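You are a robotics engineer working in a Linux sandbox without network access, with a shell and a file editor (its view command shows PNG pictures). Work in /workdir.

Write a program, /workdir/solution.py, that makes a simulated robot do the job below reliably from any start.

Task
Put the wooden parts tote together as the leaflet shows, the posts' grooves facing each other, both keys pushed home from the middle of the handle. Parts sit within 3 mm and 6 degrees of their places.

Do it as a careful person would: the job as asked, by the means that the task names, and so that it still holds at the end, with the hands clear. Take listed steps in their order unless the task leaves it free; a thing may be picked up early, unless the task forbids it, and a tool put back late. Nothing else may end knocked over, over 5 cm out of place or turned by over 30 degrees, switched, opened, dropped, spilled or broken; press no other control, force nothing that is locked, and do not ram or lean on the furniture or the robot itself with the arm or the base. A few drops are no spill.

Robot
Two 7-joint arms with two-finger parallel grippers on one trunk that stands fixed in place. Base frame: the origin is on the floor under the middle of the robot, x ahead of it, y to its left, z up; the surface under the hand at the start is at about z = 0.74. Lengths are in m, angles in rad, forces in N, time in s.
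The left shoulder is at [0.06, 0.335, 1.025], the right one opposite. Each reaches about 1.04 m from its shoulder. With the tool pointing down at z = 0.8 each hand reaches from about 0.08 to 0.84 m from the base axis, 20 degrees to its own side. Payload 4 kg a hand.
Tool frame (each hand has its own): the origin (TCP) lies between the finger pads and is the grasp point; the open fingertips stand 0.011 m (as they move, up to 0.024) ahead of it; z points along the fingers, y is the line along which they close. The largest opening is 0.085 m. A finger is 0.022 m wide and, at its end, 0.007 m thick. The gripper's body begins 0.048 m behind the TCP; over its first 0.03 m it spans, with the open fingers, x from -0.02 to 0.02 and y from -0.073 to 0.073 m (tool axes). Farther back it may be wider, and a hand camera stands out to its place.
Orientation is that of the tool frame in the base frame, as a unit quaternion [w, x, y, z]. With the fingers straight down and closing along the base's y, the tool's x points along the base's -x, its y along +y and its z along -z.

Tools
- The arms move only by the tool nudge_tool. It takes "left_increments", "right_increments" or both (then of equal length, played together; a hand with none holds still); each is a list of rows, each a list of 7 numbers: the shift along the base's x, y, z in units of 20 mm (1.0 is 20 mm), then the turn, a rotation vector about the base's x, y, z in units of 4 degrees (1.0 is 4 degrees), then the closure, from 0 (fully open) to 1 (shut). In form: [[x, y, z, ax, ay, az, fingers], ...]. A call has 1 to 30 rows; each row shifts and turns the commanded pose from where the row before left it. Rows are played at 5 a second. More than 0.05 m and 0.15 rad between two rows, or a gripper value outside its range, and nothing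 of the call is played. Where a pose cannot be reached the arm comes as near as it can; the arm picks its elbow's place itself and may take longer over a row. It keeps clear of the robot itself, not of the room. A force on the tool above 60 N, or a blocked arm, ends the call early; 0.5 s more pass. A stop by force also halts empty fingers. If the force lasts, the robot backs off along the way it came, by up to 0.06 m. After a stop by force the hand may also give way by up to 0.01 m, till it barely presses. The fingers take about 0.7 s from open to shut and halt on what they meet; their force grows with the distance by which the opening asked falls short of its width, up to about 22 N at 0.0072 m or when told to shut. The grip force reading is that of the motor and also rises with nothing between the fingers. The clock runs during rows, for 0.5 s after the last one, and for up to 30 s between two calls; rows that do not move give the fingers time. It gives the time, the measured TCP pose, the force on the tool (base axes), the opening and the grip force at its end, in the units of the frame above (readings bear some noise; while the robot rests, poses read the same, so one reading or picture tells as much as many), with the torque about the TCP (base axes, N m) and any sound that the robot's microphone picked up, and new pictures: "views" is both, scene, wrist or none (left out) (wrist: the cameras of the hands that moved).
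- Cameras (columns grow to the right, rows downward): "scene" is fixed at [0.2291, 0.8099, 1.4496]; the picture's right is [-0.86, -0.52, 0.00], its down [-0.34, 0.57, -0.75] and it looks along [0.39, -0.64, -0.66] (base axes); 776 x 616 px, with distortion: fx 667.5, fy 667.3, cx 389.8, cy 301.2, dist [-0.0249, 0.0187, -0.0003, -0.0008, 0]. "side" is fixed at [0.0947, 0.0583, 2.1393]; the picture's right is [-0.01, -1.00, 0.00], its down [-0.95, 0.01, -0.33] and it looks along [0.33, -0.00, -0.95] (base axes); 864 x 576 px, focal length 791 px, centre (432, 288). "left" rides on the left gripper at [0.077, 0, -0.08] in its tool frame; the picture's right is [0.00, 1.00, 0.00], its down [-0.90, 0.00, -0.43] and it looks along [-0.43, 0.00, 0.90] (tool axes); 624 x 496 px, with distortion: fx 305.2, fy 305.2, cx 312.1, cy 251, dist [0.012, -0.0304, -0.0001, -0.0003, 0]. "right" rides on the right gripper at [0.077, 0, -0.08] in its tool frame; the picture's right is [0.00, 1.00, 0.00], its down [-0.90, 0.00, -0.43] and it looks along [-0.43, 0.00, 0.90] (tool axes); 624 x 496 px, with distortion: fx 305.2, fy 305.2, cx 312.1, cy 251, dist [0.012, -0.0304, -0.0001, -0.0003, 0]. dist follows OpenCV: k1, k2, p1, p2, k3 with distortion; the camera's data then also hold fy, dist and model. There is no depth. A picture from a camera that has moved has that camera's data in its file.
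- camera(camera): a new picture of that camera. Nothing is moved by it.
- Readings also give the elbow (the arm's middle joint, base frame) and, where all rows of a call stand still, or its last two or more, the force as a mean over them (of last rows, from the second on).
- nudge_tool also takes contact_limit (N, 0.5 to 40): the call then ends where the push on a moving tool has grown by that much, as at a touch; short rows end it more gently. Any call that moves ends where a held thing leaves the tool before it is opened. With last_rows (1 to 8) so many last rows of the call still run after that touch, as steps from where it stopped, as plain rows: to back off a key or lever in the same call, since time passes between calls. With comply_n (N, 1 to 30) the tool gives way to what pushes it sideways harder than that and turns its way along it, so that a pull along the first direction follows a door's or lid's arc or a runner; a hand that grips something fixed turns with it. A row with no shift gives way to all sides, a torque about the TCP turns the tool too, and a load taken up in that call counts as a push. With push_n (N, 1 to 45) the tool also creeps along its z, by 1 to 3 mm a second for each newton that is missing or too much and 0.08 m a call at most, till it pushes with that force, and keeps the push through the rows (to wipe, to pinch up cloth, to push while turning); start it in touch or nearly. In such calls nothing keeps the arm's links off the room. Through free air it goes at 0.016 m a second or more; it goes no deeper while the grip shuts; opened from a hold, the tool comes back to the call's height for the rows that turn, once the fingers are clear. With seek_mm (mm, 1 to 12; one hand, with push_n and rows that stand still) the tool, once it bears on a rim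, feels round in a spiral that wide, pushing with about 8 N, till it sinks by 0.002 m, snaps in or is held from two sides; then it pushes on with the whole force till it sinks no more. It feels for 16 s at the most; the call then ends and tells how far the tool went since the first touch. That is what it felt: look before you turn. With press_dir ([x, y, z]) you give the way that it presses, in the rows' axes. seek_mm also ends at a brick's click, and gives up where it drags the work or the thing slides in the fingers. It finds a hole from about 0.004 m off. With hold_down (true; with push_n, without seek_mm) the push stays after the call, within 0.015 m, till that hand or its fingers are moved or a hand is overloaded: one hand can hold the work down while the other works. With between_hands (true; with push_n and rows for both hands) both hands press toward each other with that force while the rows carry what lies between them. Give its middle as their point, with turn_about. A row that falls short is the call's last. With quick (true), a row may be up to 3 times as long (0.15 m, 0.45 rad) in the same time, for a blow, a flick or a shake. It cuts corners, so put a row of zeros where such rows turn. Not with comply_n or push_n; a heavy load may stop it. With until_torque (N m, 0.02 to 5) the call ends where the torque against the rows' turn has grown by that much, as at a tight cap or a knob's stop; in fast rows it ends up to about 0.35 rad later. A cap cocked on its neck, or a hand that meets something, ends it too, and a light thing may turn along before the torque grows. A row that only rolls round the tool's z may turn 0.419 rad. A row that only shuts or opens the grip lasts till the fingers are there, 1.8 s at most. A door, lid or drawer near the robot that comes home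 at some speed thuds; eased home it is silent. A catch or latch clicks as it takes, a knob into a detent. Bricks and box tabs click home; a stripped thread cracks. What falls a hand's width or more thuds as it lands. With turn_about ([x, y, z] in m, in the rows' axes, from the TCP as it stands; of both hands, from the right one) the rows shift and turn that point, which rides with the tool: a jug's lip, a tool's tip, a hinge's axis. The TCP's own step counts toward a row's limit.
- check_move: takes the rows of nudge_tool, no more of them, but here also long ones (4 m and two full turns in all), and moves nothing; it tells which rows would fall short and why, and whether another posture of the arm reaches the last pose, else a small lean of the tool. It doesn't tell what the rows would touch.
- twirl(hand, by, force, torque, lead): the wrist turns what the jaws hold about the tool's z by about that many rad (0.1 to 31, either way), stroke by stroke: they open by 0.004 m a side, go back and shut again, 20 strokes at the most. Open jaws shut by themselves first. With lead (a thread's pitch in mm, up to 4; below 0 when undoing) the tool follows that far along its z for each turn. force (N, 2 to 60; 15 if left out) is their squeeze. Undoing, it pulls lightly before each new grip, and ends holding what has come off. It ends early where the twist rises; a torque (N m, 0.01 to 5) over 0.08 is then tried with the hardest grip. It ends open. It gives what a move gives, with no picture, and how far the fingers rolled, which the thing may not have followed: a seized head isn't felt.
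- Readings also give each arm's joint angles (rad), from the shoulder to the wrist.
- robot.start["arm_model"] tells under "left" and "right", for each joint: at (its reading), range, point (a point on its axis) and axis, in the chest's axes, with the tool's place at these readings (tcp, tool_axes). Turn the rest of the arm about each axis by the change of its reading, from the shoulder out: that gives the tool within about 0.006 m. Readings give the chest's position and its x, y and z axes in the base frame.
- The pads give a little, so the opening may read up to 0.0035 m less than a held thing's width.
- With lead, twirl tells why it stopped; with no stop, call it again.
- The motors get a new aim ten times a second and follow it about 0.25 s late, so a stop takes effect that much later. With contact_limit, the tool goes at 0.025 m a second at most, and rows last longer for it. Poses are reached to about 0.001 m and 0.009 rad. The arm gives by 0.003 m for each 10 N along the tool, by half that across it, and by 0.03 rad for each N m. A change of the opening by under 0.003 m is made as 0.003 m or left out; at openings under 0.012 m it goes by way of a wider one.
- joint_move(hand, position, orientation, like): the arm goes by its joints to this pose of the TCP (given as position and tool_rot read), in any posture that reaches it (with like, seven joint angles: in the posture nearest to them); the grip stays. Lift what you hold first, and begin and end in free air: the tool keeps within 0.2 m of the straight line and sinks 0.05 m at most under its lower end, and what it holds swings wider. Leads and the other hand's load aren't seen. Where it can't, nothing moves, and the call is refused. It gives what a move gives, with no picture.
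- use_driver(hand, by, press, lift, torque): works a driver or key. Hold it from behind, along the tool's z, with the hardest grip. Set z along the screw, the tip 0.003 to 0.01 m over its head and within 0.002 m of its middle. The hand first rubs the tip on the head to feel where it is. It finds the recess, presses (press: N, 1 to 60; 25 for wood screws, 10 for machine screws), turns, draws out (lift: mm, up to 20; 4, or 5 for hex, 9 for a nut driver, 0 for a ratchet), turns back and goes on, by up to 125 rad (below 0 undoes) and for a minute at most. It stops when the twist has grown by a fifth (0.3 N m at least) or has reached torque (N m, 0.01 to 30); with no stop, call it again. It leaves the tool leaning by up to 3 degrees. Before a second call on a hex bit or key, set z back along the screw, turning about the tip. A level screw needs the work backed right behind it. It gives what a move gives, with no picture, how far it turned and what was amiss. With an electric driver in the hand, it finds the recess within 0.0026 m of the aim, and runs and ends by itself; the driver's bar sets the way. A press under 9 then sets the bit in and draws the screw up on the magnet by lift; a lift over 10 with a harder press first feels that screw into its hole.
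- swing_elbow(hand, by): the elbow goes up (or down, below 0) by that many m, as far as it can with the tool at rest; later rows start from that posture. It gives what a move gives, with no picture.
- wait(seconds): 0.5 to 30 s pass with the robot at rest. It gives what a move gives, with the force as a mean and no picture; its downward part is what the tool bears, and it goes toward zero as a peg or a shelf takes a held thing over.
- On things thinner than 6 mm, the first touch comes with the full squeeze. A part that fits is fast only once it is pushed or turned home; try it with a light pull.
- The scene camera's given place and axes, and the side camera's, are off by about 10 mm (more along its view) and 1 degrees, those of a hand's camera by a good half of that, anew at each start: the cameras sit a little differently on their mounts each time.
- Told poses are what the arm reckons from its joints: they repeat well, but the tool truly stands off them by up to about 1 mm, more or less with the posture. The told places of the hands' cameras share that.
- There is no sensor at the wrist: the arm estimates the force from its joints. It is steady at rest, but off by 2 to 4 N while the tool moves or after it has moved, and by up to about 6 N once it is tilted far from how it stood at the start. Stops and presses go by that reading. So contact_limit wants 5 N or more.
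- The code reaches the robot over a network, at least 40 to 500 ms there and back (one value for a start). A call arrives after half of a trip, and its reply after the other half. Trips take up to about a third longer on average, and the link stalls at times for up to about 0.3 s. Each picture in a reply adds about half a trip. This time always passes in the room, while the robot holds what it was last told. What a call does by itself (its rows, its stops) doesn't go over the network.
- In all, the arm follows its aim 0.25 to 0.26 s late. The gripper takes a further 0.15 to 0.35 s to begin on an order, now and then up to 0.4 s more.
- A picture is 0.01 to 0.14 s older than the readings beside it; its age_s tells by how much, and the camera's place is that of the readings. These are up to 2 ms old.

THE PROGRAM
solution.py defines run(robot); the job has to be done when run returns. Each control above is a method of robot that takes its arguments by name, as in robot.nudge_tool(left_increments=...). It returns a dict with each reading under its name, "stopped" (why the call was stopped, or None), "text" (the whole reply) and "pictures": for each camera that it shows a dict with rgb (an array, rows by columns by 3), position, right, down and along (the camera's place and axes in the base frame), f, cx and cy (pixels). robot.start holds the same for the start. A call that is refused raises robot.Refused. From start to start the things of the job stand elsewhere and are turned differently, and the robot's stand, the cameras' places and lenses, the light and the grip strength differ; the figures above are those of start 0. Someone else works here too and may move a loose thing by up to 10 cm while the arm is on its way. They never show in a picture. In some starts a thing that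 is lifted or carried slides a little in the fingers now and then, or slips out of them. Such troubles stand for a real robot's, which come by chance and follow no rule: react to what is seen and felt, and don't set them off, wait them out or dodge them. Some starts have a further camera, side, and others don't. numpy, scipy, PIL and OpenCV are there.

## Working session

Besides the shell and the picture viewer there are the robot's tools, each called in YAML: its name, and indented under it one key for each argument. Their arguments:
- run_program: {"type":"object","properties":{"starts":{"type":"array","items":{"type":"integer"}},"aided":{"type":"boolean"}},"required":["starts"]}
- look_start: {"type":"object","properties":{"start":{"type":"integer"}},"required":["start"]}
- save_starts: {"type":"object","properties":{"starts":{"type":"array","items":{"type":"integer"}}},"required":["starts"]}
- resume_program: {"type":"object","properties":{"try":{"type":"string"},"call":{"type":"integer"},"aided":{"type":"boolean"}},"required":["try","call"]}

Start 0 reads:
time_s: 0.0
left_position: [0.5227, 0.1487, 1.0219]
left_tool_rot: [0.0, -0.001, 1.0, 0.0]
left_contact_force: [0.0, 0.0, 0.0]
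left_moment: [0.0, 0.0, 0.0]
left_finger_gap: 0.0852
left_finger_force: 0.0
left_joint angles: [0.035, 0.536, -0.579, 1.306, 0.288, 1.382, 2.538]
left_elbow: [0.2719, 0.3289, 1.388]
right_position: [0.4734, -0.2672, 1.0473]
right_tool_rot: [0.001, -0.001, 1.0, 0.0]
right_contact_force: [0.0, 0.0, 0.0]
right_moment: [0.0, 0.0, 0.0]
right_finger_gap: 0.0852
right_finger_force: 0.0
right_joint angles: [-0.634, 0.572, -1.307, 1.511, 0.553, 1.478, 2.459]
right_elbow: [0.2338, -0.4701, 1.382]
chest position: [0.0001, 0.0, 1.0248]
chest axes: [[1.0, 0.0004, 0.0], [-0.0004, 1.0, 0.0], [0.0, 0.0, 1.0]]
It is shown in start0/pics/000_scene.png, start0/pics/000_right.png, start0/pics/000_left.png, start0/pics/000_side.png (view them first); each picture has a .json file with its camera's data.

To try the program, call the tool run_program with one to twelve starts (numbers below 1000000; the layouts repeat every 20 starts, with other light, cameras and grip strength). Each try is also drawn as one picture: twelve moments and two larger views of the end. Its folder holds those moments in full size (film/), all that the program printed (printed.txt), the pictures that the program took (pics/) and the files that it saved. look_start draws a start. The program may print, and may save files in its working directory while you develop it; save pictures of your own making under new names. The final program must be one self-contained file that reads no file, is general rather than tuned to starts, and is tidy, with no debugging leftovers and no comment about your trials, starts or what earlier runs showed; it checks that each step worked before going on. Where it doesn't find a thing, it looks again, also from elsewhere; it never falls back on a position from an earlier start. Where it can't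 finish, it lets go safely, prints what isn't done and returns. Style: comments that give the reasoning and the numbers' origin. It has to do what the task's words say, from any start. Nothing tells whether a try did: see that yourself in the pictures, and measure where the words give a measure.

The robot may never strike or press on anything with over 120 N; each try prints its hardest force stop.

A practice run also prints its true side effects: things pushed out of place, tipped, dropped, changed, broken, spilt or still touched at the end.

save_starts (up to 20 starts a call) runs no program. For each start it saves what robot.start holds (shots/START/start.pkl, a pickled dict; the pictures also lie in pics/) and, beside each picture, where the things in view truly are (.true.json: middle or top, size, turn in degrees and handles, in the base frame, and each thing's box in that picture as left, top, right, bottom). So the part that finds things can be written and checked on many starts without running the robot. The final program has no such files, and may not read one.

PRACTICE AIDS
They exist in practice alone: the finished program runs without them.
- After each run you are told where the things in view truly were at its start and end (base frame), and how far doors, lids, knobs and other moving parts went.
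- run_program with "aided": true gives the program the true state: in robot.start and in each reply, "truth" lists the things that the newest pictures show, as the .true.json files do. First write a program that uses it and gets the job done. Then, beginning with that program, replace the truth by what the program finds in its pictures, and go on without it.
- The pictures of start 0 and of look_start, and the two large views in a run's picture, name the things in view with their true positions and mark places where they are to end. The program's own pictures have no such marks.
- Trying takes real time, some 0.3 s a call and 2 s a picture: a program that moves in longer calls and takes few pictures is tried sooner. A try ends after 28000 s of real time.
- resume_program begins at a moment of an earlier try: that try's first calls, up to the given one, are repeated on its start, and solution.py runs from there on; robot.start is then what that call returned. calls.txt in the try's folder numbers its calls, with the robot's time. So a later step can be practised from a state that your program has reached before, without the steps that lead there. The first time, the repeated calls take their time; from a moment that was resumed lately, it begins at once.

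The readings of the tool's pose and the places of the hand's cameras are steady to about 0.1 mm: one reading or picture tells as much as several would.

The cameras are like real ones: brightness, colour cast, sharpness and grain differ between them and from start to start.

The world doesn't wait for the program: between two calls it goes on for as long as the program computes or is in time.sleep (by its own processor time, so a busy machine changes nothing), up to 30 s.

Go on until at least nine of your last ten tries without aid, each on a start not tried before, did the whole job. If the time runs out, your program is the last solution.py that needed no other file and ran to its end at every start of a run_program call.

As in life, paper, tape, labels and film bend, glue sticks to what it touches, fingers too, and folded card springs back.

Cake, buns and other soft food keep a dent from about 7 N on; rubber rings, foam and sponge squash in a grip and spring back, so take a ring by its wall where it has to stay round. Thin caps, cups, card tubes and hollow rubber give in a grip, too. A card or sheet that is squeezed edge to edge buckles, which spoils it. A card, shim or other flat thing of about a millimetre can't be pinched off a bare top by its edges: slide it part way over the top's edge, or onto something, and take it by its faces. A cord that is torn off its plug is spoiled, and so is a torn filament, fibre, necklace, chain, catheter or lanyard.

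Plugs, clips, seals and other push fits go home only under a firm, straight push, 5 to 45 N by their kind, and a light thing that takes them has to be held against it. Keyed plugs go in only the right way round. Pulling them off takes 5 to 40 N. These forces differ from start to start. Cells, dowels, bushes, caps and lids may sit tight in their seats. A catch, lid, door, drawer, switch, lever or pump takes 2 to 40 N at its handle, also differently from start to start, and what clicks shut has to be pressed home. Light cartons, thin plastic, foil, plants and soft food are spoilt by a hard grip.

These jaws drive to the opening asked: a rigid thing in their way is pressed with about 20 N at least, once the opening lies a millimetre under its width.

```bash
cd /workdir; ls -laR . | head -50; cat start0/pics/*.json; nproc; free -g; python3 -c "import numpy, scipy, cv2, PIL; print(numpy.__version__, scipy.__version__, cv2.__version__, PIL.__version__)"; python3 --version
```

```text
.:
total 16
drwxr-xr-x  4 agent agent 4096 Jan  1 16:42 .
drwxr-xr-x 22 root  root  4096 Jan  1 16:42 ..
drwxr-xr-x  2 agent agent 4096 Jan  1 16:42 pics
drwxr-xr-x  3 agent agent 4096 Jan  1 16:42 start0

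./pics:
total 8
drwxr-xr-x 2 agent agent 4096 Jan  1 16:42 .
drwxr-xr-x 4 agent agent 4096 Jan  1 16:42 ..

./start0:
total 12
drwxr-xr-x 3 agent agent 4096 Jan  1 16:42 .
drwxr-xr-x 4 agent agent 4096 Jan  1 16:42 ..
drwxr-xr-x 2 agent agent 4096 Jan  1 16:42 pics

./start0/pics:
total 2212
drwxr-xr-x 2 agent agent   4096 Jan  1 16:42 .
drwxr-xr-x 3 agent agent   4096 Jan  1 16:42 ..
-rw-r--r-- 1 agent agent    272 Jan  1  1970 000_left.json
-rw-r--r-- 1 agent agent 467243 Jan  1  1970 000_left.png
-rw-r--r-- 1 agent agent    275 Jan  1  1970 000_right.json
-rw-r--r-- 1 agent agent 397579 Jan  1  1970 000_right.png
-rw-r--r-- 1 agent agent    279 Jan  1  1970 000_scene.json
-rw-r--r-- 1 agent agent 731639 Jan  1  1970 000_scene.png
-rw-r--r-- 1 agent agent    199 Jan  1  1970 000_side.json
-rw-r--r-- 1 agent agent 634609 Jan  1  1970 000_side.png
{"position": [0.446, 0.1492, 1.1023], "right": [-0.0032, 1.0, 0.0003], "down": [0.9029, 0.0027, 0.4298], "along": [0.4298, 0.0018, -0.903], "f": 305.2, "cx": 312.1, "cy": 251.0, "fy": 305.2, "dist": [0.012, -0.0304, -0.0001, -0.0003, 0], "model": "radial", "age_s": 0.131}{"position": [0.3966, -0.2681, 1.1267], "right": [-0.0024, 1.0, 0.0006], "down": [0.9021, 0.0019, 0.4316], "along": [0.4316, 0.0017, -0.9021], "f": 305.2, "cx": 312.1, "cy": 251.0, "fy": 305.2, "dist": [0.012, -0.0304, -0.0001, -0.0003, 0], "model": "radial", "age_s": 0.111}{"position": [0.2291, 0.8099, 1.4496], "right": [-0.8566, -0.5161, 0.0], "down": [-0.3429, 0.5692, -0.7473], "along": [0.3856, -0.6401, -0.6645], "f": 667.5, "cx": 389.8, "cy": 301.2, "fy": 667.3, "dist": [-0.0249, 0.0187, -0.0003, -0.0008, 0], "model": "radial", "age_s": 0.124}{"position": [0.0947, 0.0583, 2.1393], "right": [-0.0103, -0.9999, 0.0], "down": [-0.9452, 0.0097, -0.3263], "along":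 [0.3263, -0.0034, -0.9453], "f": 791.3, "cx": 432.0, "cy": 288.0, "age_s": 0.124}2
               total        used        free      shared  buff/cache   available
Mem:               3           0           3           0           0           3
Swap:              0           0           0
2.3.5 1.16.1 4.12.0 12.3.0
Python 3.13.15
```

View /workdir/start0/pics/000_scene.png

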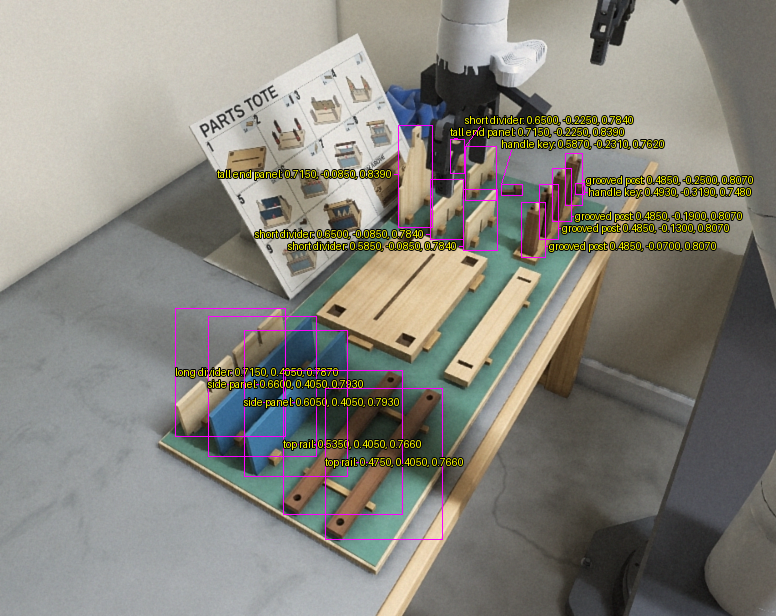

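View /workdir/start0/pics/000_side.png

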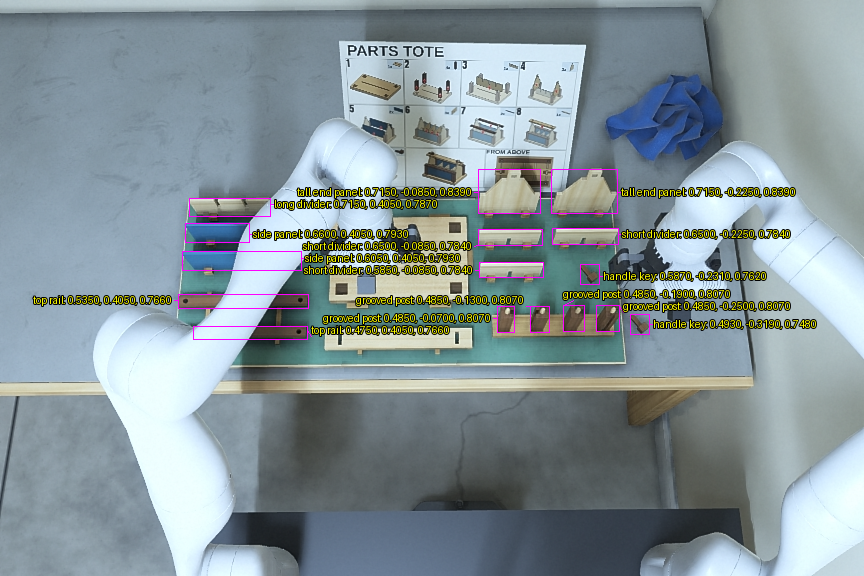

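View /workdir/start0/pics/000_left.png

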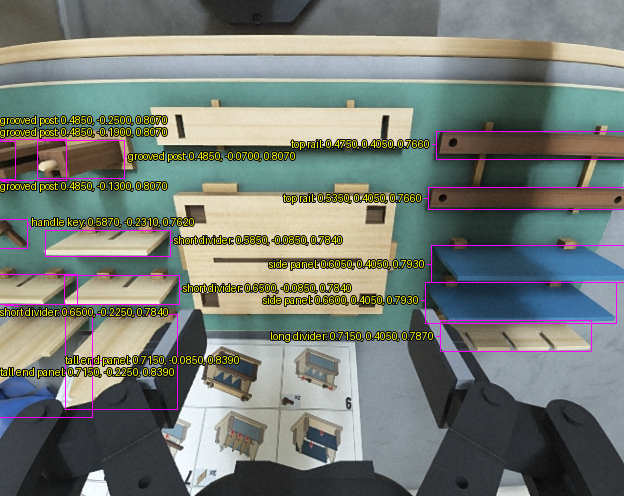

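View /workdir/start0/pics/000_right.png

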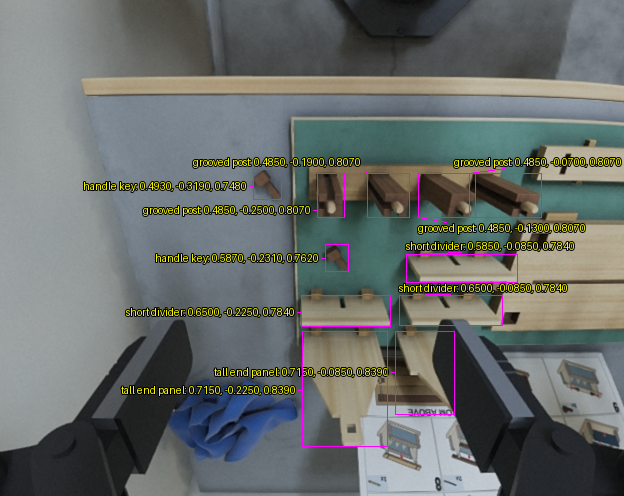

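save_starts:
  starts: [0,1,2,3,4,5,6,7,8,9,10,11,12,13,14,15,16,17,18,19]

```text
shots/0: start.pkl, pics/000_scene.true.json, pics/000_right.true.json, pics/000_left.true.json, pics/000_side.true.json
shots/1: start.pkl, pics/000_scene.true.json, pics/000_right.true.json, pics/000_left.true.json, pics/000_side.true.json
shots/2: start.pkl, pics/000_scene.true.json, pics/000_right.true.json, pics/000_left.true.json, pics/000_side.true.json
shots/3: start.pkl, pics/000_scene.true.json, pics/000_right.true.json, pics/000_left.true.json, pics/000_side.true.json
shots/4: start.pkl, pics/000_scene.true.json, pics/000_right.true.json, pics/000_left.true.json, pics/000_side.true.json
shots/5: start.pkl, pics/000_scene.true.json, pics/000_right.true.json, pics/000_left.true.json, pics/000_side.true.json
shots/6: start.pkl, pics/000_scene.true.json, pics/000_right.true.json, pics/000_left.true.json, pics/000_side.true.json
shots/7: start.pkl, pics/000_scene.true.json, pics/000_right.true.json, pics/000_left.true.json, pics/000_side.true.json
shots/8: start.pkl, pics/000_scene.true.json, pics/000_right.true.json, pics/000_left.true.json, pics/000_side.true.json
shots/9: start.pkl, pics/000_scene.true.json, pics/000_right.true.json, pics/000_left.true.json, pics/000_side.true.json
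shots/10: start.pkl, pics/000_scene.true.json, pics/000_right.true.json, pics/000_left.true.json, pics/000_side.true.json
shots/11: start.pkl, pics/000_scene.true.json, pics/000_right.true.json, pics/000_left.true.json, pics/000_side.true.json
shots/12: start.pkl, pics/000_scene.true.json, pics/000_right.true.json, pics/000_left.true.json, pics/000_side.true.json
shots/13: start.pkl, pics/000_scene.true.json, pics/000_right.true.json, pics/000_left.true.json, pics/000_side.true.json
shots/14: start.pkl, pics/000_scene.true.json, pics/000_right.true.json, pics/000_left.true.json, pics/000_side.true.json
shots/15: start.pkl, pics/000_scene.true.json, pics/000_right.true.json, pics/000_left.true.json, pics/000_side.true.json
shots/16: start.pkl, pics/000_scene.true.json, pics/000_right.true.json, pics/000_left.true.json, pics/000_side.true.json
shots/17: start.pkl, pics/000_scene.true.json, pics/000_right.true.json, pics/000_left.true.json, pics/000_side.true.json
shots/18: start.pkl, pics/000_scene.true.json, pics/000_right.true.json, pics/000_left.true.json, pics/000_side.true.json
shots/19: start.pkl, pics/000_scene.true.json, pics/000_right.true.json, pics/000_left.true.json, pics/000_side.true.json
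```

```bash
cd /workdir; ls -R shots/0; cat shots/0/pics/000_side.true.json; echo; python3 -c "
import pickle
d=pickle.load(open('shots/0/start.pkl','rb'))
for k,v in d.items():
    if k=='pictures':
        for c,p in v.items(): print(c,{a:(b if a!='rgb' else b.shape) for a,b in p.items()})
    else: print(k,repr(v))
"
```

```text
shots/0:
pics
start.pkl

shots/0/pics:
000_left.json
000_left.png
000_left.true.json
000_right.json
000_right.png
000_right.true.json
000_scene.json
000_scene.png
000_scene.true.json
000_side.json
000_side.png
000_side.true.json
{"time_s": 0.0, "things": [{"name": "grooved post", "centre": [0.485, -0.07, 0.807], "size": [0.022, 0.022, 0.107], "yaw": -90.0, "tilt": 0, "foot_top_z": [0.754, 0.861], "box": [497, 306, 514, 332]}, {"name": "grooved post", "centre": [0.485, -0.13, 0.807], "size": [0.022, 0.022, 0.107], "yaw": 0.0, "tilt": 0, "foot_top_z": [0.754, 0.861], "box": [530, 306, 549, 332]}, {"name": "grooved post", "centre": [0.485, -0.19, 0.807], "size": [0.022, 0.022, 0.107], "yaw": -90.0, "tilt": 0, "foot_top_z": [0.754, 0.861], "box": [563, 305, 584, 331]}, {"name": "grooved post", "centre": [0.485, -0.25, 0.807], "size": [0.022, 0.022, 0.107], "yaw": -180.0, "tilt": 0, "foot_top_z": [0.754, 0.861], "box": [596, 305, 619, 331]}, {"name": "long divider", "centre": [0.715, 0.405, 0.787], "size": [0.203, 0.006, 0.066], "yaw": -90.0, "tilt": 0, "foot_top_z": [0.754, 0.82], "box": [189, 198, 270, 216]}, {"name": "tall end panel", "centre": [0.715, -0.085, 0.839], "size": [0.109, 0.006, 0.17], "yaw": -90.0, "tilt": 0, "foot_top_z": [0.754, 0.924], "box": [478, 169, 540, 213]}, {"name": "side panel", "centre": [0.66, 0.405, 0.793], "size": [0.199, 0.006, 0.079], "yaw": -90.0, "tilt": 0, "foot_top_z": [0.754, 0.833], "box": [185, 223, 249, 242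]}, {"name": "top rail", "centre": [0.535, 0.405, 0.766], "size": [0.236, 0.022, 0.009], "yaw": -90.0, "tilt": 0, "foot_top_z": [0.762, 0.771], "box": [178, 294, 308, 308]}, {"name": "handle key", "centre": [0.587, -0.231, 0.762], "size": [0.038, 0.016, 0.016], "yaw": 36.0, "tilt": 0, "foot_top_z": [0.754, 0.77], "box": [580, 264, 599, 284]}, {"name": "tall end panel", "centre": [0.715, -0.225, 0.839], "size": [0.109, 0.006, 0.17], "yaw": -90.0, "tilt": 0, "foot_top_z": [0.754, 0.924], "box": [551, 169, 617, 213]}, {"name": "side panel", "centre": [0.605, 0.405, 0.793], "size": [0.199, 0.006, 0.079], "yaw": -90.0, "tilt": 0, "foot_top_z": [0.754, 0.833], "box": [182, 251, 301, 270]}, {"name": "top rail", "centre": [0.475, 0.405, 0.766], "size": [0.236, 0.022, 0.009], "yaw": -90.0, "tilt": 0, "foot_top_z": [0.762, 0.771], "box": [193, 326, 307, 339]}, {"name": "handle key", "centre": [0.493, -0.319, 0.748], "size": [0.038, 0.016, 0.016], "yaw": 36.0, "tilt": 0, "foot_top_z": [0.74, 0.756], "box": [630, 314, 649, 334]}, {"name": "short divider", "centre": [0.65, -0.085, 0.784], "size": [0.113, 0.006, 0.06], "yaw": -90.0, "tilt": 0, "foot_top_z": [0.754, 0.814], "box": [478, 229, 542, 245]}, {"name": "short divider", "centre": [0.65, -0.225, 0.784], "size": [0.113, 0.006, 0.06], "yaw": -90.0, "tilt": 0, "foot_top_z": [0.754, 0.814], "box": [552, 228, 618, 244]}, {"name": "short divider", "centre": [0.585, -0.085, 0.784], "size": [0.113, 0.006, 0.06], "yaw": -90.0, "tilt": 0, "foot_top_z": [0.754, 0.814], "box": [479, 262, 543, 277]}]}
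stopped None
text 'time_s: 0.0\nleft_position: [0.5227, 0.1487, 1.0219]\nleft_tool_rot: [0.0, -0.001, 1.0, 0.0]\nleft_contact_force: [0.0, 0.0, 0.0]\nleft_moment: [0.0, 0.0, 0.0]\nleft_finger_gap: 0.0852\nleft_finger_force: 0.0\nleft_joint angles: [0.035, 0.536, -0.579, 1.306, 0.288, 1.382, 2.538]\nleft_elbow: [0.2719, 0.3289, 1.388]\nright_position: [0.4734, -0.2672, 1.0473]\nright_tool_rot: [0.001, -0.001, 1.0, 0.0]\nright_contact_force: [0.0, 0.0, 0.0]\nright_moment: [0.0, 0.0, 0.0]\nright_finger_gap: 0.0852\nright_finger_force: 0.0\nright_joint angles: [-0.634, 0.572, -1.307, 1.511, 0.553, 1.478, 2.459]\nright_elbow: [0.2338, -0.4701, 1.382]\nchest position: [0.0001, 0.0, 1.0248]\nchest axes: [[1.0, 0.0004, 0.0], [-0.0004, 1.0, 0.0], [0.0, 0.0, 1.0]]'
time_s 0.0
left_position [0.5227, 0.1487, 1.0219]
left_tool_rot [0.0, -0.001, 1.0, 0.0]
left_contact_force [0.0, 0.0, 0.0]
left_moment [0.0, 0.0, 0.0]
left_finger_gap 0.0852
left_finger_force 0.0
left_joint angles [0.035, 0.536, -0.579, 1.306, 0.288, 1.382, 2.538]
left_elbow [0.2719, 0.3289, 1.388]
right_position [0.4734, -0.2672, 1.0473]
right_tool_rot [0.001, -0.001, 1.0, 0.0]
right_contact_force [0.0, 0.0, 0.0]
right_moment [0.0, 0.0, 0.0]
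right_finger_gap 0.0852
right_finger_force 0.0
right_joint angles [-0.634, 0.572, -1.307, 1.511, 0.553, 1.478, 2.459]
right_elbow [0.2338, -0.4701, 1.382]
chest position [0.0001, 0.0, 1.0248]
chest axes [[1.0, 0.0004, 0.0], [-0.0004, 1.0, 0.0], [0.0, 0.0, 1.0]]
scene {'position': array([0.2291, 0.8099, 1.4496]), 'right': array([-0.8566, -0.5161,  0.    ]), 'down': array([-0.3429,  0.5692, -0.7473]), 'along': array([ 0.3856, -0.6401, -0.6645]), 'f': 667.5, 'cx': 389.8, 'cy': 301.2, 'fy': 667.3, 'dist': array([-0.0249,  0.0187, -0.0003, -0.0008,  0.    ]), 'model': 'radial', 'age_s': 0.124, 'rgb': (616, 776, 3)}
right {'position': array([ 0.3966, -0.2681,  1.1267]), 'right': array([-2.4e-03,  1.0e+00,  6.0e-04]), 'down': array([0.9021, 0.0019, 0.4316]), 'along': array([ 0.4316,  0.0017, -0.9021]), 'f': 305.2, 'cx': 312.1, 'cy': 251.0, 'fy': 305.2, 'dist': array([ 0.012 , -0.0304, -0.0001, -0.0003,  0.    ]), 'model': 'radial', 'age_s': 0.111, 'rgb': (496, 624, 3)}
left {'position': array([0.446 , 0.1492, 1.1023]), 'right': array([-3.2e-03,  1.0e+00,  3.0e-04]), 'down': array([0.9029, 0.0027, 0.4298]), 'along': array([ 0.4298,  0.0018, -0.903 ]), 'f': 305.2, 'cx': 312.1, 'cy': 251.0, 'fy': 305.2, 'dist': array([ 0.012 , -0.0304, -0.0001, -0.0003,  0.    ]), 'model': 'radial', 'age_s': 0.131, 'rgb': (496, 624, 3)}
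side {'position': array([0.0947, 0.0583, 2.1393]), 'right': array([-0.0103, -0.9999,  0.    ]), 'down': array([-0.9452,  0.0097, -0.3263]), 'along': array([ 0.3263, -0.0034, -0.9453]), 'f': 791.3, 'cx': 432.0, 'cy': 288.0, 'age_s': 0.124, 'rgb': (576, 864, 3)}
arm_model {'left': {'at': [0.03473, 0.53582, -0.5798, 1.30568, 0.28885, 1.38317, 2.53719], 'range': [[-3.05433, 3.05433], [-2.19911, 2.19911], [-3.05433, 3.05433], [0.03491, 2.53073], [-3.05433, 3.05433], [-2.04204, 2.04204], [-3.05433, 3.05433]], 'point': [[0.06, 0.33, -0.1284], [0.0602, 0.3354, 0.0], [0.1678, 0.338, 0.1809], [0.2719, 0.329, 0.3636], [0.4374, 0.2077, 0.3264], [0.523, 0.1485, 0.3066], [0.5229, 0.1484, 0.1391]], 'axis': [[0.0, 0.0, -1.0], [0.0348, 0.9994, 0.0], [0.5103, -0.0177, 0.8598], [0.4998, 0.8197, -0.2797], [0.8091, -0.5571, -0.1869], [0.5671, 0.8236, 0.0001], [-0.0002, 0.0002, -1.0]], 'slides': [False, False, False, False, False, False, False], 'tcp': [0.5228, 0.1485, -0.0029], 'tool_axes': [[-1.0, -0.0013, 0.0002], [-0.0013, 1.0, 0.0002], [-0.0002, 0.0002, -1.0]]}, 'right': {'at': [-0.63355, 0.57194, -1.30778, 1.51163, 0.55309, 1.47864, 2.45899], 'range': [[-3.05433, 3.05433], [-2.19911, 2.19911], [-3.05433, 3.05433], [0.03491, 2.53073], [-3.05433, 3.05433], [-2.04204, 2.04204], [-3.05433, 3.05433]], 'point': [[0.06, -0.33, -0.1284], [0.0568, -0.3343, 0.0], [0.1448, -0.4069, 0.1769], [0.2334, -0.4699, 0.3571], [0.3912, -0.3344, 0.3415], [0.4729, -0.2677, 0.3319], [0.473, -0.2675, 0.1645]], 'axis': [[0.0, 0.0, 1.0], [0.592, 0.8059, 0.0], [-0.4362, 0.3204, -0.8409], [-0.5005, 0.6902, 0.5227], [-0.7723, -0.6288, 0.0908], [-0.6314, 0.7754, -0.0006], [-0.0014, -0.0004, 1.0]], 'slides': [False, False, False, False, False, False, False], 'tcp': [0.4732, -0.2674, 0.0224], 'tool_axes': [[-1.0, -0.0008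, -0.0014], [-0.0008, 1.0, 0.0004], [0.0014, 0.0004, -1.0]]}}
```

```bash
cd /workdir; cat > dumpstarts.py <<'E'
import json,glob,pickle,sys
import numpy as np
for s in map(int,sys.argv[1:]):
    d=pickle.load(open(f'shots/{s}/start.pkl','rb'))
    print('== start',s,'L',d['left_position'],'R',d['right_position'],'chest',d['chest position'],d['chest axes'][0], list(d['pictures']))
    for c,p in d['pictures'].items(): print('   ',c,p['position'],p['along'],p['f'],p['rgb'].shape, p.get('dist'))
    T={}
    for f in glob.glob(f'shots/{s}/pics/*.true.json'):
        for t in json.load(open(f))['things']:
            T[(t['name'],tuple(t['centre']))]=t
    for k in sorted(T):
        t=T[k]; print('   ',t['name'],t['centre'],t['size'],t['yaw'],t['tilt'],t['foot_top_z'],{a:b for a,b in t.items() if a not in('name','centre','size','yaw','tilt','foot_top_z','box')} or '')
E
python3 dumpstarts.py 0 1 2 3 4 5
```

```text
== start 0 L [0.5227, 0.1487, 1.0219] R [0.4734, -0.2672, 1.0473] chest [0.0001, 0.0, 1.0248] [1.0, 0.0004, 0.0] ['scene', 'right', 'left', 'side']
    scene [0.2291 0.8099 1.4496] [ 0.3856 -0.6401 -0.6645] 667.5 (616, 776, 3) [-0.0249  0.0187 -0.0003 -0.0008  0.    ]
    right [ 0.3966 -0.2681  1.1267] [ 0.4316  0.0017 -0.9021] 305.2 (496, 624, 3) [ 0.012  -0.0304 -0.0001 -0.0003  0.    ]
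    left [0.446  0.1492 1.1023] [ 0.4298  0.0018 -0.903 ] 305.2 (496, 624, 3) [ 0.012  -0.0304 -0.0001 -0.0003  0.    ]
    side [0.0947 0.0583 2.1393] [ 0.3263 -0.0034 -0.9453] 791.3 (576, 864, 3) None
    grooved post [0.485, -0.25, 0.807] [0.022, 0.022, 0.107] -180.0 0 [0.754, 0.861] 
    grooved post [0.485, -0.19, 0.807] [0.022, 0.022, 0.107] -90.0 0 [0.754, 0.861] 
    grooved post [0.485, -0.13, 0.807] [0.022, 0.022, 0.107] 0.0 0 [0.754, 0.861] 
    grooved post [0.485, -0.07, 0.807] [0.022, 0.022, 0.107] -90.0 0 [0.754, 0.861] 
    handle key [0.493, -0.319, 0.748] [0.038, 0.016, 0.016] 36.0 0 [0.74, 0.756] 
    handle key [0.587, -0.231, 0.762] [0.038, 0.016, 0.016] 36.0 0 [0.754, 0.77] 
    long divider [0.715, 0.405, 0.787] [0.203, 0.006, 0.066] -90.0 0 [0.754, 0.82] 
    short divider [0.585, -0.085, 0.784] [0.113, 0.006, 0.06] -90.0 0 [0.754, 0.814] 
    short divider [0.65, -0.225, 0.784] [0.113, 0.006, 0.06] -90.0 0 [0.754, 0.814] 
    short divider [0.65, -0.085, 0.784] [0.113, 0.006, 0.06] -90.0 0 [0.754, 0.814] 
    side panel [0.605, 0.405, 0.793] [0.199, 0.006, 0.079] -90.0 0 [0.754, 0.833] 
    side panel [0.66, 0.405, 0.793] [0.199, 0.006, 0.079] -90.0 0 [0.754, 0.833] 
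    tall end panel [0.715, -0.225, 0.839] [0.109, 0.006, 0.17] -90.0 0 [0.754, 0.924] 
    tall end panel [0.715, -0.085, 0.839] [0.109, 0.006, 0.17] -90.0 0 [0.754, 0.924] 
    top rail [0.475, 0.405, 0.766] [0.236, 0.022, 0.009] -90.0 0 [0.762, 0.771] 
    top rail [0.535, 0.405, 0.766] [0.236, 0.022, 0.009] -90.0 0 [0.762, 0.771] 
== start 1 L [0.4543, 0.07, 1.0466] R [0.442, -0.3959, 1.0753] chest [-0.0, -0.0001, 1.025] [1.0, 0.0004, 0.0] ['scene', 'right', 'left', 'side']
    scene [0.5617 0.6579 1.5551] [-0.032  -0.6537 -0.7561] 542.1 (616, 776, 3) [-0.0249  0.0187 -0.0003 -0.0008  0.    ]
    right [ 0.3645 -0.396   1.1547] [ 4.312e-01 -3.000e-04 -9.023e-01] 305.2 (496, 624, 3) [ 0.012  -0.0304 -0.0001 -0.0003  0.    ]
    left [0.3779 0.0699 1.1271] [ 0.4303 -0.0017 -0.9027] 305.2 (496, 624, 3) [ 0.012  -0.0304 -0.0001 -0.0003  0.    ]
    side [ 0.0998 -0.0426  2.1171] [ 0.3178  0.0239 -0.9479] 791.3 (576, 864, 3) None
    grooved post [0.485, -0.35, 0.807] [0.022, 0.022, 0.107] -180.0 0 [0.754, 0.861] 
    grooved post [0.485, -0.29, 0.807] [0.022, 0.022, 0.107] -90.0 0 [0.754, 0.861] 
    grooved post [0.485, -0.23, 0.807] [0.022, 0.022, 0.107] 0.0 0 [0.754, 0.861] 
    grooved post [0.485, -0.17, 0.807] [0.022, 0.022, 0.107] -90.0 0 [0.754, 0.861] 
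    handle key [0.54, -0.251, 0.762] [0.038, 0.016, 0.016] -70.0 0 [0.754, 0.77] 
    handle key [0.586, -0.355, 0.762] [0.038, 0.016, 0.016] 0.0 0 [0.754, 0.77] 
    long divider [0.715, 0.305, 0.787] [0.203, 0.006, 0.066] -90.0 0 [0.754, 0.82] 
    short divider [0.585, -0.185, 0.784] [0.113, 0.006, 0.06] -90.0 0 [0.754, 0.814] 
    short divider [0.65, -0.325, 0.784] [0.113, 0.006, 0.06] -90.0 0 [0.754, 0.814] 
    short divider [0.65, -0.185, 0.784] [0.113, 0.006, 0.06] -90.0 0 [0.754, 0.814] 
    side panel [0.605, 0.305, 0.793] [0.199, 0.006, 0.079] -90.0 0 [0.754, 0.833] 
    side panel [0.66, 0.305, 0.793] [0.199, 0.006, 0.079] -90.0 0 [0.754, 0.833] 
    tall end panel [0.715, -0.325, 0.839] [0.109, 0.006, 0.17] -90.0 0 [0.754, 0.924] 
    tall end panel [0.715, -0.185, 0.839] [0.109, 0.006, 0.17] -90.0 0 [0.754, 0.924] 
    top rail [0.475, 0.305, 0.766] [0.236, 0.022, 0.009] -90.0 0 [0.762, 0.771] 
    top rail [0.535, 0.305, 0.766] [0.236, 0.022, 0.009] -90.0 0 [0.762, 0.771] 
== start 2 L [0.3762, 0.0018, 1.0434] R [0.518, -0.4493, 1.0264] chest [0.0002, 0.0002, 1.0247] [1.0, 0.0004, 0.0] ['scene', 'right', 'left', 'side']
    scene [0.1594 0.5662 1.5451] [ 0.4055 -0.5691 -0.7153] 572.4 (616, 776, 3) [-0.0249  0.0187 -0.0003 -0.0008  0.    ]
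    right [ 0.4417 -0.4499  1.1058] [ 4.293e-01 -6.000e-04 -9.031e-01] 305.2 (496, 624, 3) [ 0.012  -0.0304 -0.0001 -0.0003  0.    ]
    left [0.2992 0.0024 1.1235] [ 4.309e-01 -5.000e-04 -9.023e-01] 305.2 (496, 624, 3) [ 0.012  -0.0304 -0.0001 -0.0003  0.    ]
    side [ 0.5212 -0.007   1.8545] [ 0.0242 -0.0752 -0.9969] 511.6 (576, 864, 3) None
    grooved post [0.435, -0.4, 0.807] [0.022, 0.022, 0.107] -180.0 0 [0.754, 0.861] 
    grooved post [0.435, -0.34, 0.807] [0.022, 0.022, 0.107] -90.0 0 [0.754, 0.861] 
    grooved post [0.435, -0.28, 0.807] [0.022, 0.022, 0.107] 0.0 0 [0.754, 0.861] 
    grooved post [0.435, -0.22, 0.807] [0.022, 0.022, 0.107] -90.0 0 [0.754, 0.861] 
    handle key [0.485, -0.469, 0.748] [0.038, 0.016, 0.016] 42.0 0 [0.74, 0.756] 
    handle key [0.517, -0.332, 0.762] [0.038, 0.016, 0.016] 137.0 0 [0.754, 0.77] 
    long divider [0.665, 0.255, 0.787] [0.203, 0.006, 0.066] -90.0 0 [0.754, 0.82] 
    short divider [0.535, -0.235, 0.784] [0.113, 0.006, 0.06] -90.0 0 [0.754, 0.814] 
    short divider [0.6, -0.375, 0.784] [0.113, 0.006, 0.06] -90.0 0 [0.754, 0.814] 
    short divider [0.6, -0.235, 0.784] [0.113, 0.006, 0.06] -90.0 0 [0.754, 0.814] 
    side panel [0.555, 0.255, 0.793] [0.199, 0.006, 0.079] -90.0 0 [0.754, 0.833] 
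    side panel [0.61, 0.255, 0.793] [0.199, 0.006, 0.079] -90.0 0 [0.754, 0.833] 
    tall end panel [0.665, -0.375, 0.839] [0.109, 0.006, 0.17] -90.0 0 [0.754, 0.924] 
    tall end panel [0.665, -0.235, 0.839] [0.109, 0.006, 0.17] -90.0 0 [0.754, 0.924] 
    top rail [0.425, 0.255, 0.766] [0.236, 0.022, 0.009] -90.0 0 [0.762, 0.771] 
    top rail [0.485, 0.255, 0.766] [0.236, 0.022, 0.009] -90.0 0 [0.762, 0.771] 
== start 3 L [0.5397, 0.0613, 1.0657] R [0.4923, -0.3888, 1.0265] chest [-0.0, -0.0001, 1.0249] [1.0, 0.0, 0.0] ['scene', 'right', 'left', 'side']
    scene [0.3156 0.8051 1.4149] [ 0.292  -0.7535 -0.589 ] 617.8 (616, 776, 3) [-0.0249  0.0187 -0.0003 -0.0008  0.    ]
    right [ 0.4161 -0.3889  1.1058] [ 0.4324 -0.0013 -0.9017] 305.2 (496, 624, 3) [ 0.012  -0.0304 -0.0001 -0.0003  0.    ]
    left [0.4623 0.0621 1.1462] [ 0.4302 -0.0013 -0.9027] 305.2 (496, 624, 3) [ 0.012  -0.0304 -0.0001 -0.0003  0.    ]
    side [5.8720e-01 1.1000e-03 1.8851e+00] [-0.0643 -0.082  -0.9946] 471.5 (576, 864, 3) None
    grooved post [0.485, -0.35, 0.807] [0.022, 0.022, 0.107] 180.0 0 [0.754, 0.861] 
    grooved post [0.485, -0.29, 0.807] [0.022, 0.022, 0.107] -90.0 0 [0.754, 0.861] 
    grooved post [0.485, -0.23, 0.807] [0.022, 0.022, 0.107] 0.0 0 [0.754, 0.861] 
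    grooved post [0.485, -0.17, 0.807] [0.022, 0.022, 0.107] -90.0 0 [0.754, 0.861] 
    handle key [0.448, -0.41, 0.748] [0.038, 0.016, 0.016] 45.0 0 [0.74, 0.756] 
    handle key [0.569, -0.312, 0.762] [0.038, 0.016, 0.016] -177.0 0 [0.754, 0.77] 
    long divider [0.715, 0.305, 0.787] [0.203, 0.006, 0.066] -90.0 0 [0.754, 0.82] 
    short divider [0.585, -0.185, 0.784] [0.113, 0.006, 0.06] -90.0 0 [0.754, 0.814] 
    short divider [0.65, -0.325, 0.784] [0.113, 0.006, 0.06] -90.0 0 [0.754, 0.814] 
    short divider [0.65, -0.185, 0.784] [0.113, 0.006, 0.06] -90.0 0 [0.754, 0.814] 
    side panel [0.605, 0.305, 0.793] [0.199, 0.006, 0.079] -90.0 0 [0.754, 0.833] 
    side panel [0.66, 0.305, 0.793] [0.199, 0.006, 0.079] -90.0 0 [0.754, 0.833] 
    tall end panel [0.715, -0.325, 0.839] [0.109, 0.006, 0.17] -90.0 0 [0.754, 0.924] 
    tall end panel [0.715, -0.185, 0.839] [0.109, 0.006, 0.17] -90.0 0 [0.754, 0.924] 
    top rail [0.475, 0.305, 0.766] [0.236, 0.022, 0.009] -90.0 0 [0.762, 0.771] 
    top rail [0.535, 0.305, 0.766] [0.236, 0.022, 0.009] -90.0 0 [0.762, 0.771] 
== start 4 L [0.5435, -0.0139, 1.0661] R [0.4221, -0.4634, 1.064] chest [0.0001, -0.0001, 1.0249] [1.0, 0.0004, 0.0] ['scene', 'right', 'left', 'side']
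    scene [0.919  0.3885 1.4927] [-0.5469 -0.4522 -0.7046] 613.7 (616, 776, 3) [-0.0249  0.0187 -0.0003 -0.0008  0.    ]
    right [ 0.3458 -0.4634  1.1435] [ 4.291e-01  4.000e-04 -9.033e-01] 305.2 (496, 624, 3) [ 0.012  -0.0304 -0.0001 -0.0003  0.    ]
    left [ 0.4659 -0.014   1.1463] [ 0.4306  0.0014 -0.9025] 305.2 (496, 624, 3) [ 0.012  -0.0304 -0.0001 -0.0003  0.    ]
    side [ 0.1645 -0.1003  1.8173] [ 0.1985 -0.0035 -0.9801] 723.7 (576, 864, 3) None
    grooved post [0.335, -0.4, 0.807] [0.022, 0.022, 0.107] -180.0 0 [0.754, 0.861] 
    grooved post [0.335, -0.34, 0.807] [0.022, 0.022, 0.107] -90.0 0 [0.754, 0.861] 
    grooved post [0.335, -0.28, 0.807] [0.022, 0.022, 0.107] 0.0 0 [0.754, 0.861] 
    grooved post [0.335, -0.22, 0.807] [0.022, 0.022, 0.107] -90.0 0 [0.754, 0.861] 
    handle key [0.429, -0.408, 0.762] [0.038, 0.016, 0.016] 29.0 0 [0.754, 0.77] 
    handle key [0.436, -0.345, 0.762] [0.038, 0.016, 0.016] 0.0 0 [0.754, 0.77] 
    long divider [0.565, 0.255, 0.787] [0.203, 0.006, 0.066] -90.0 0 [0.754, 0.82] 
    short divider [0.435, -0.235, 0.784] [0.113, 0.006, 0.06] -90.0 0 [0.754, 0.814] 
    short divider [0.5, -0.375, 0.784] [0.113, 0.006, 0.06] -90.0 0 [0.754, 0.814] 
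    short divider [0.5, -0.235, 0.784] [0.113, 0.006, 0.06] -90.0 0 [0.754, 0.814] 
    side panel [0.455, 0.255, 0.793] [0.199, 0.006, 0.079] -90.0 0 [0.754, 0.833] 
    side panel [0.51, 0.255, 0.793] [0.199, 0.006, 0.079] -90.0 0 [0.754, 0.833] 
    tall end panel [0.565, -0.375, 0.839] [0.109, 0.006, 0.17] -90.0 0 [0.754, 0.924] 
    tall end panel [0.565, -0.235, 0.839] [0.109, 0.006, 0.17] -90.0 0 [0.754, 0.924] 
    top rail [0.325, 0.255, 0.766] [0.236, 0.022, 0.009] -90.0 0 [0.762, 0.771] 
    top rail [0.385, 0.255, 0.766] [0.236, 0.022, 0.009] -90.0 0 [0.762, 0.771] 
== start 5 L [0.4547, 0.0689, 1.0614] R [0.4498, -0.393, 1.0334] chest [0.0002, -0.0002, 1.0248] [1.0, 0.0004, 0.0] ['scene', 'right', 'left', 'side']
    scene [0.1492 0.7459 1.3672] [ 0.4342 -0.6956 -0.5724] 656.2 (616, 776, 3) [-0.0249  0.0187 -0.0003 -0.0008  0.    ]
    right [ 0.3732 -0.3933  1.1129] [ 0.4306 -0.0017 -0.9025] 305.2 (496, 624, 3) [ 0.012  -0.0304 -0.0001 -0.0003  0.    ]
    left [0.3774 0.0691 1.1418] [ 0.4303 -0.0011 -0.9027] 305.2 (496, 624, 3) [ 0.012  -0.0304 -0.0001 -0.0003  0.    ]
    side [ 0.1234 -0.0749  1.7862] [ 0.3435  0.0367 -0.9384] 791.3 (576, 864, 3) None
    grooved post [0.435, -0.35, 0.807] [0.022, 0.022, 0.107] -180.0 0 [0.754, 0.861] 
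    grooved post [0.435, -0.29, 0.807] [0.022, 0.022, 0.107] -90.0 0 [0.754, 0.861] 
    grooved post [0.435, -0.23, 0.807] [0.022, 0.022, 0.107] 0.0 0 [0.754, 0.861] 
    grooved post [0.435, -0.17, 0.807] [0.022, 0.022, 0.107] -90.0 0 [0.754, 0.861] 
    handle key [0.434, -0.412, 0.748] [0.038, 0.016, 0.016] -94.0 0 [0.74, 0.756] 
    handle key [0.536, -0.295, 0.762] [0.038, 0.016, 0.016] 0.0 0 [0.754, 0.77] 
    long divider [0.665, 0.305, 0.787] [0.203, 0.006, 0.066] -90.0 0 [0.754, 0.82] 
    short divider [0.535, -0.185, 0.784] [0.113, 0.006, 0.06] -90.0 0 [0.754, 0.814] 
    short divider [0.6, -0.325, 0.784] [0.113, 0.006, 0.06] -90.0 0 [0.754, 0.814] 
    short divider [0.6, -0.185, 0.784] [0.113, 0.006, 0.06] -90.0 0 [0.754, 0.814] 
    side panel [0.555, 0.305, 0.793] [0.199, 0.006, 0.079] -90.0 0 [0.754, 0.833] 
    side panel [0.61, 0.305, 0.793] [0.199, 0.006, 0.079] -90.0 0 [0.754, 0.833] 
    tall end panel [0.665, -0.325, 0.839] [0.109, 0.006, 0.17] -90.0 0 [0.754, 0.924] 
    tall end panel [0.665, -0.185, 0.839] [0.109, 0.006, 0.17] -90.0 0 [0.754, 0.924] 
    top rail [0.425, 0.305, 0.766] [0.236, 0.022, 0.009] -90.0 0 [0.762, 0.771] 
    top rail [0.485, 0.305, 0.766] [0.236, 0.022, 0.009] -90.0 0 [0.762, 0.771] 
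```

```bash
cd /workdir; mkdir -p v; python3 -c "
from PIL import Image
ims=[Image.open(f'shots/{s}/pics/000_side.png') for s in range(20)]
print([i.size for i in ims])
for k in range(0,20,10):
  W=Image.new('RGB',(640*3,430*4))
  for i,im in enumerate(ims[k:k+10]):
    W.paste(im.resize((640,430)),((i%3)*640,(i//3)*430))
  W.save(f'v/sides{k}.png')
"
```

```text
[(864, 576), (864, 576), (864, 576), (864, 576), (864, 576), (864, 576), (864, 576), (864, 576), (864, 576), (864, 576), (864, 576), (864, 576), (864, 576), (864, 576), (864, 576), (864, 576), (864, 576), (864, 576), (864, 576), (864, 576)]
```

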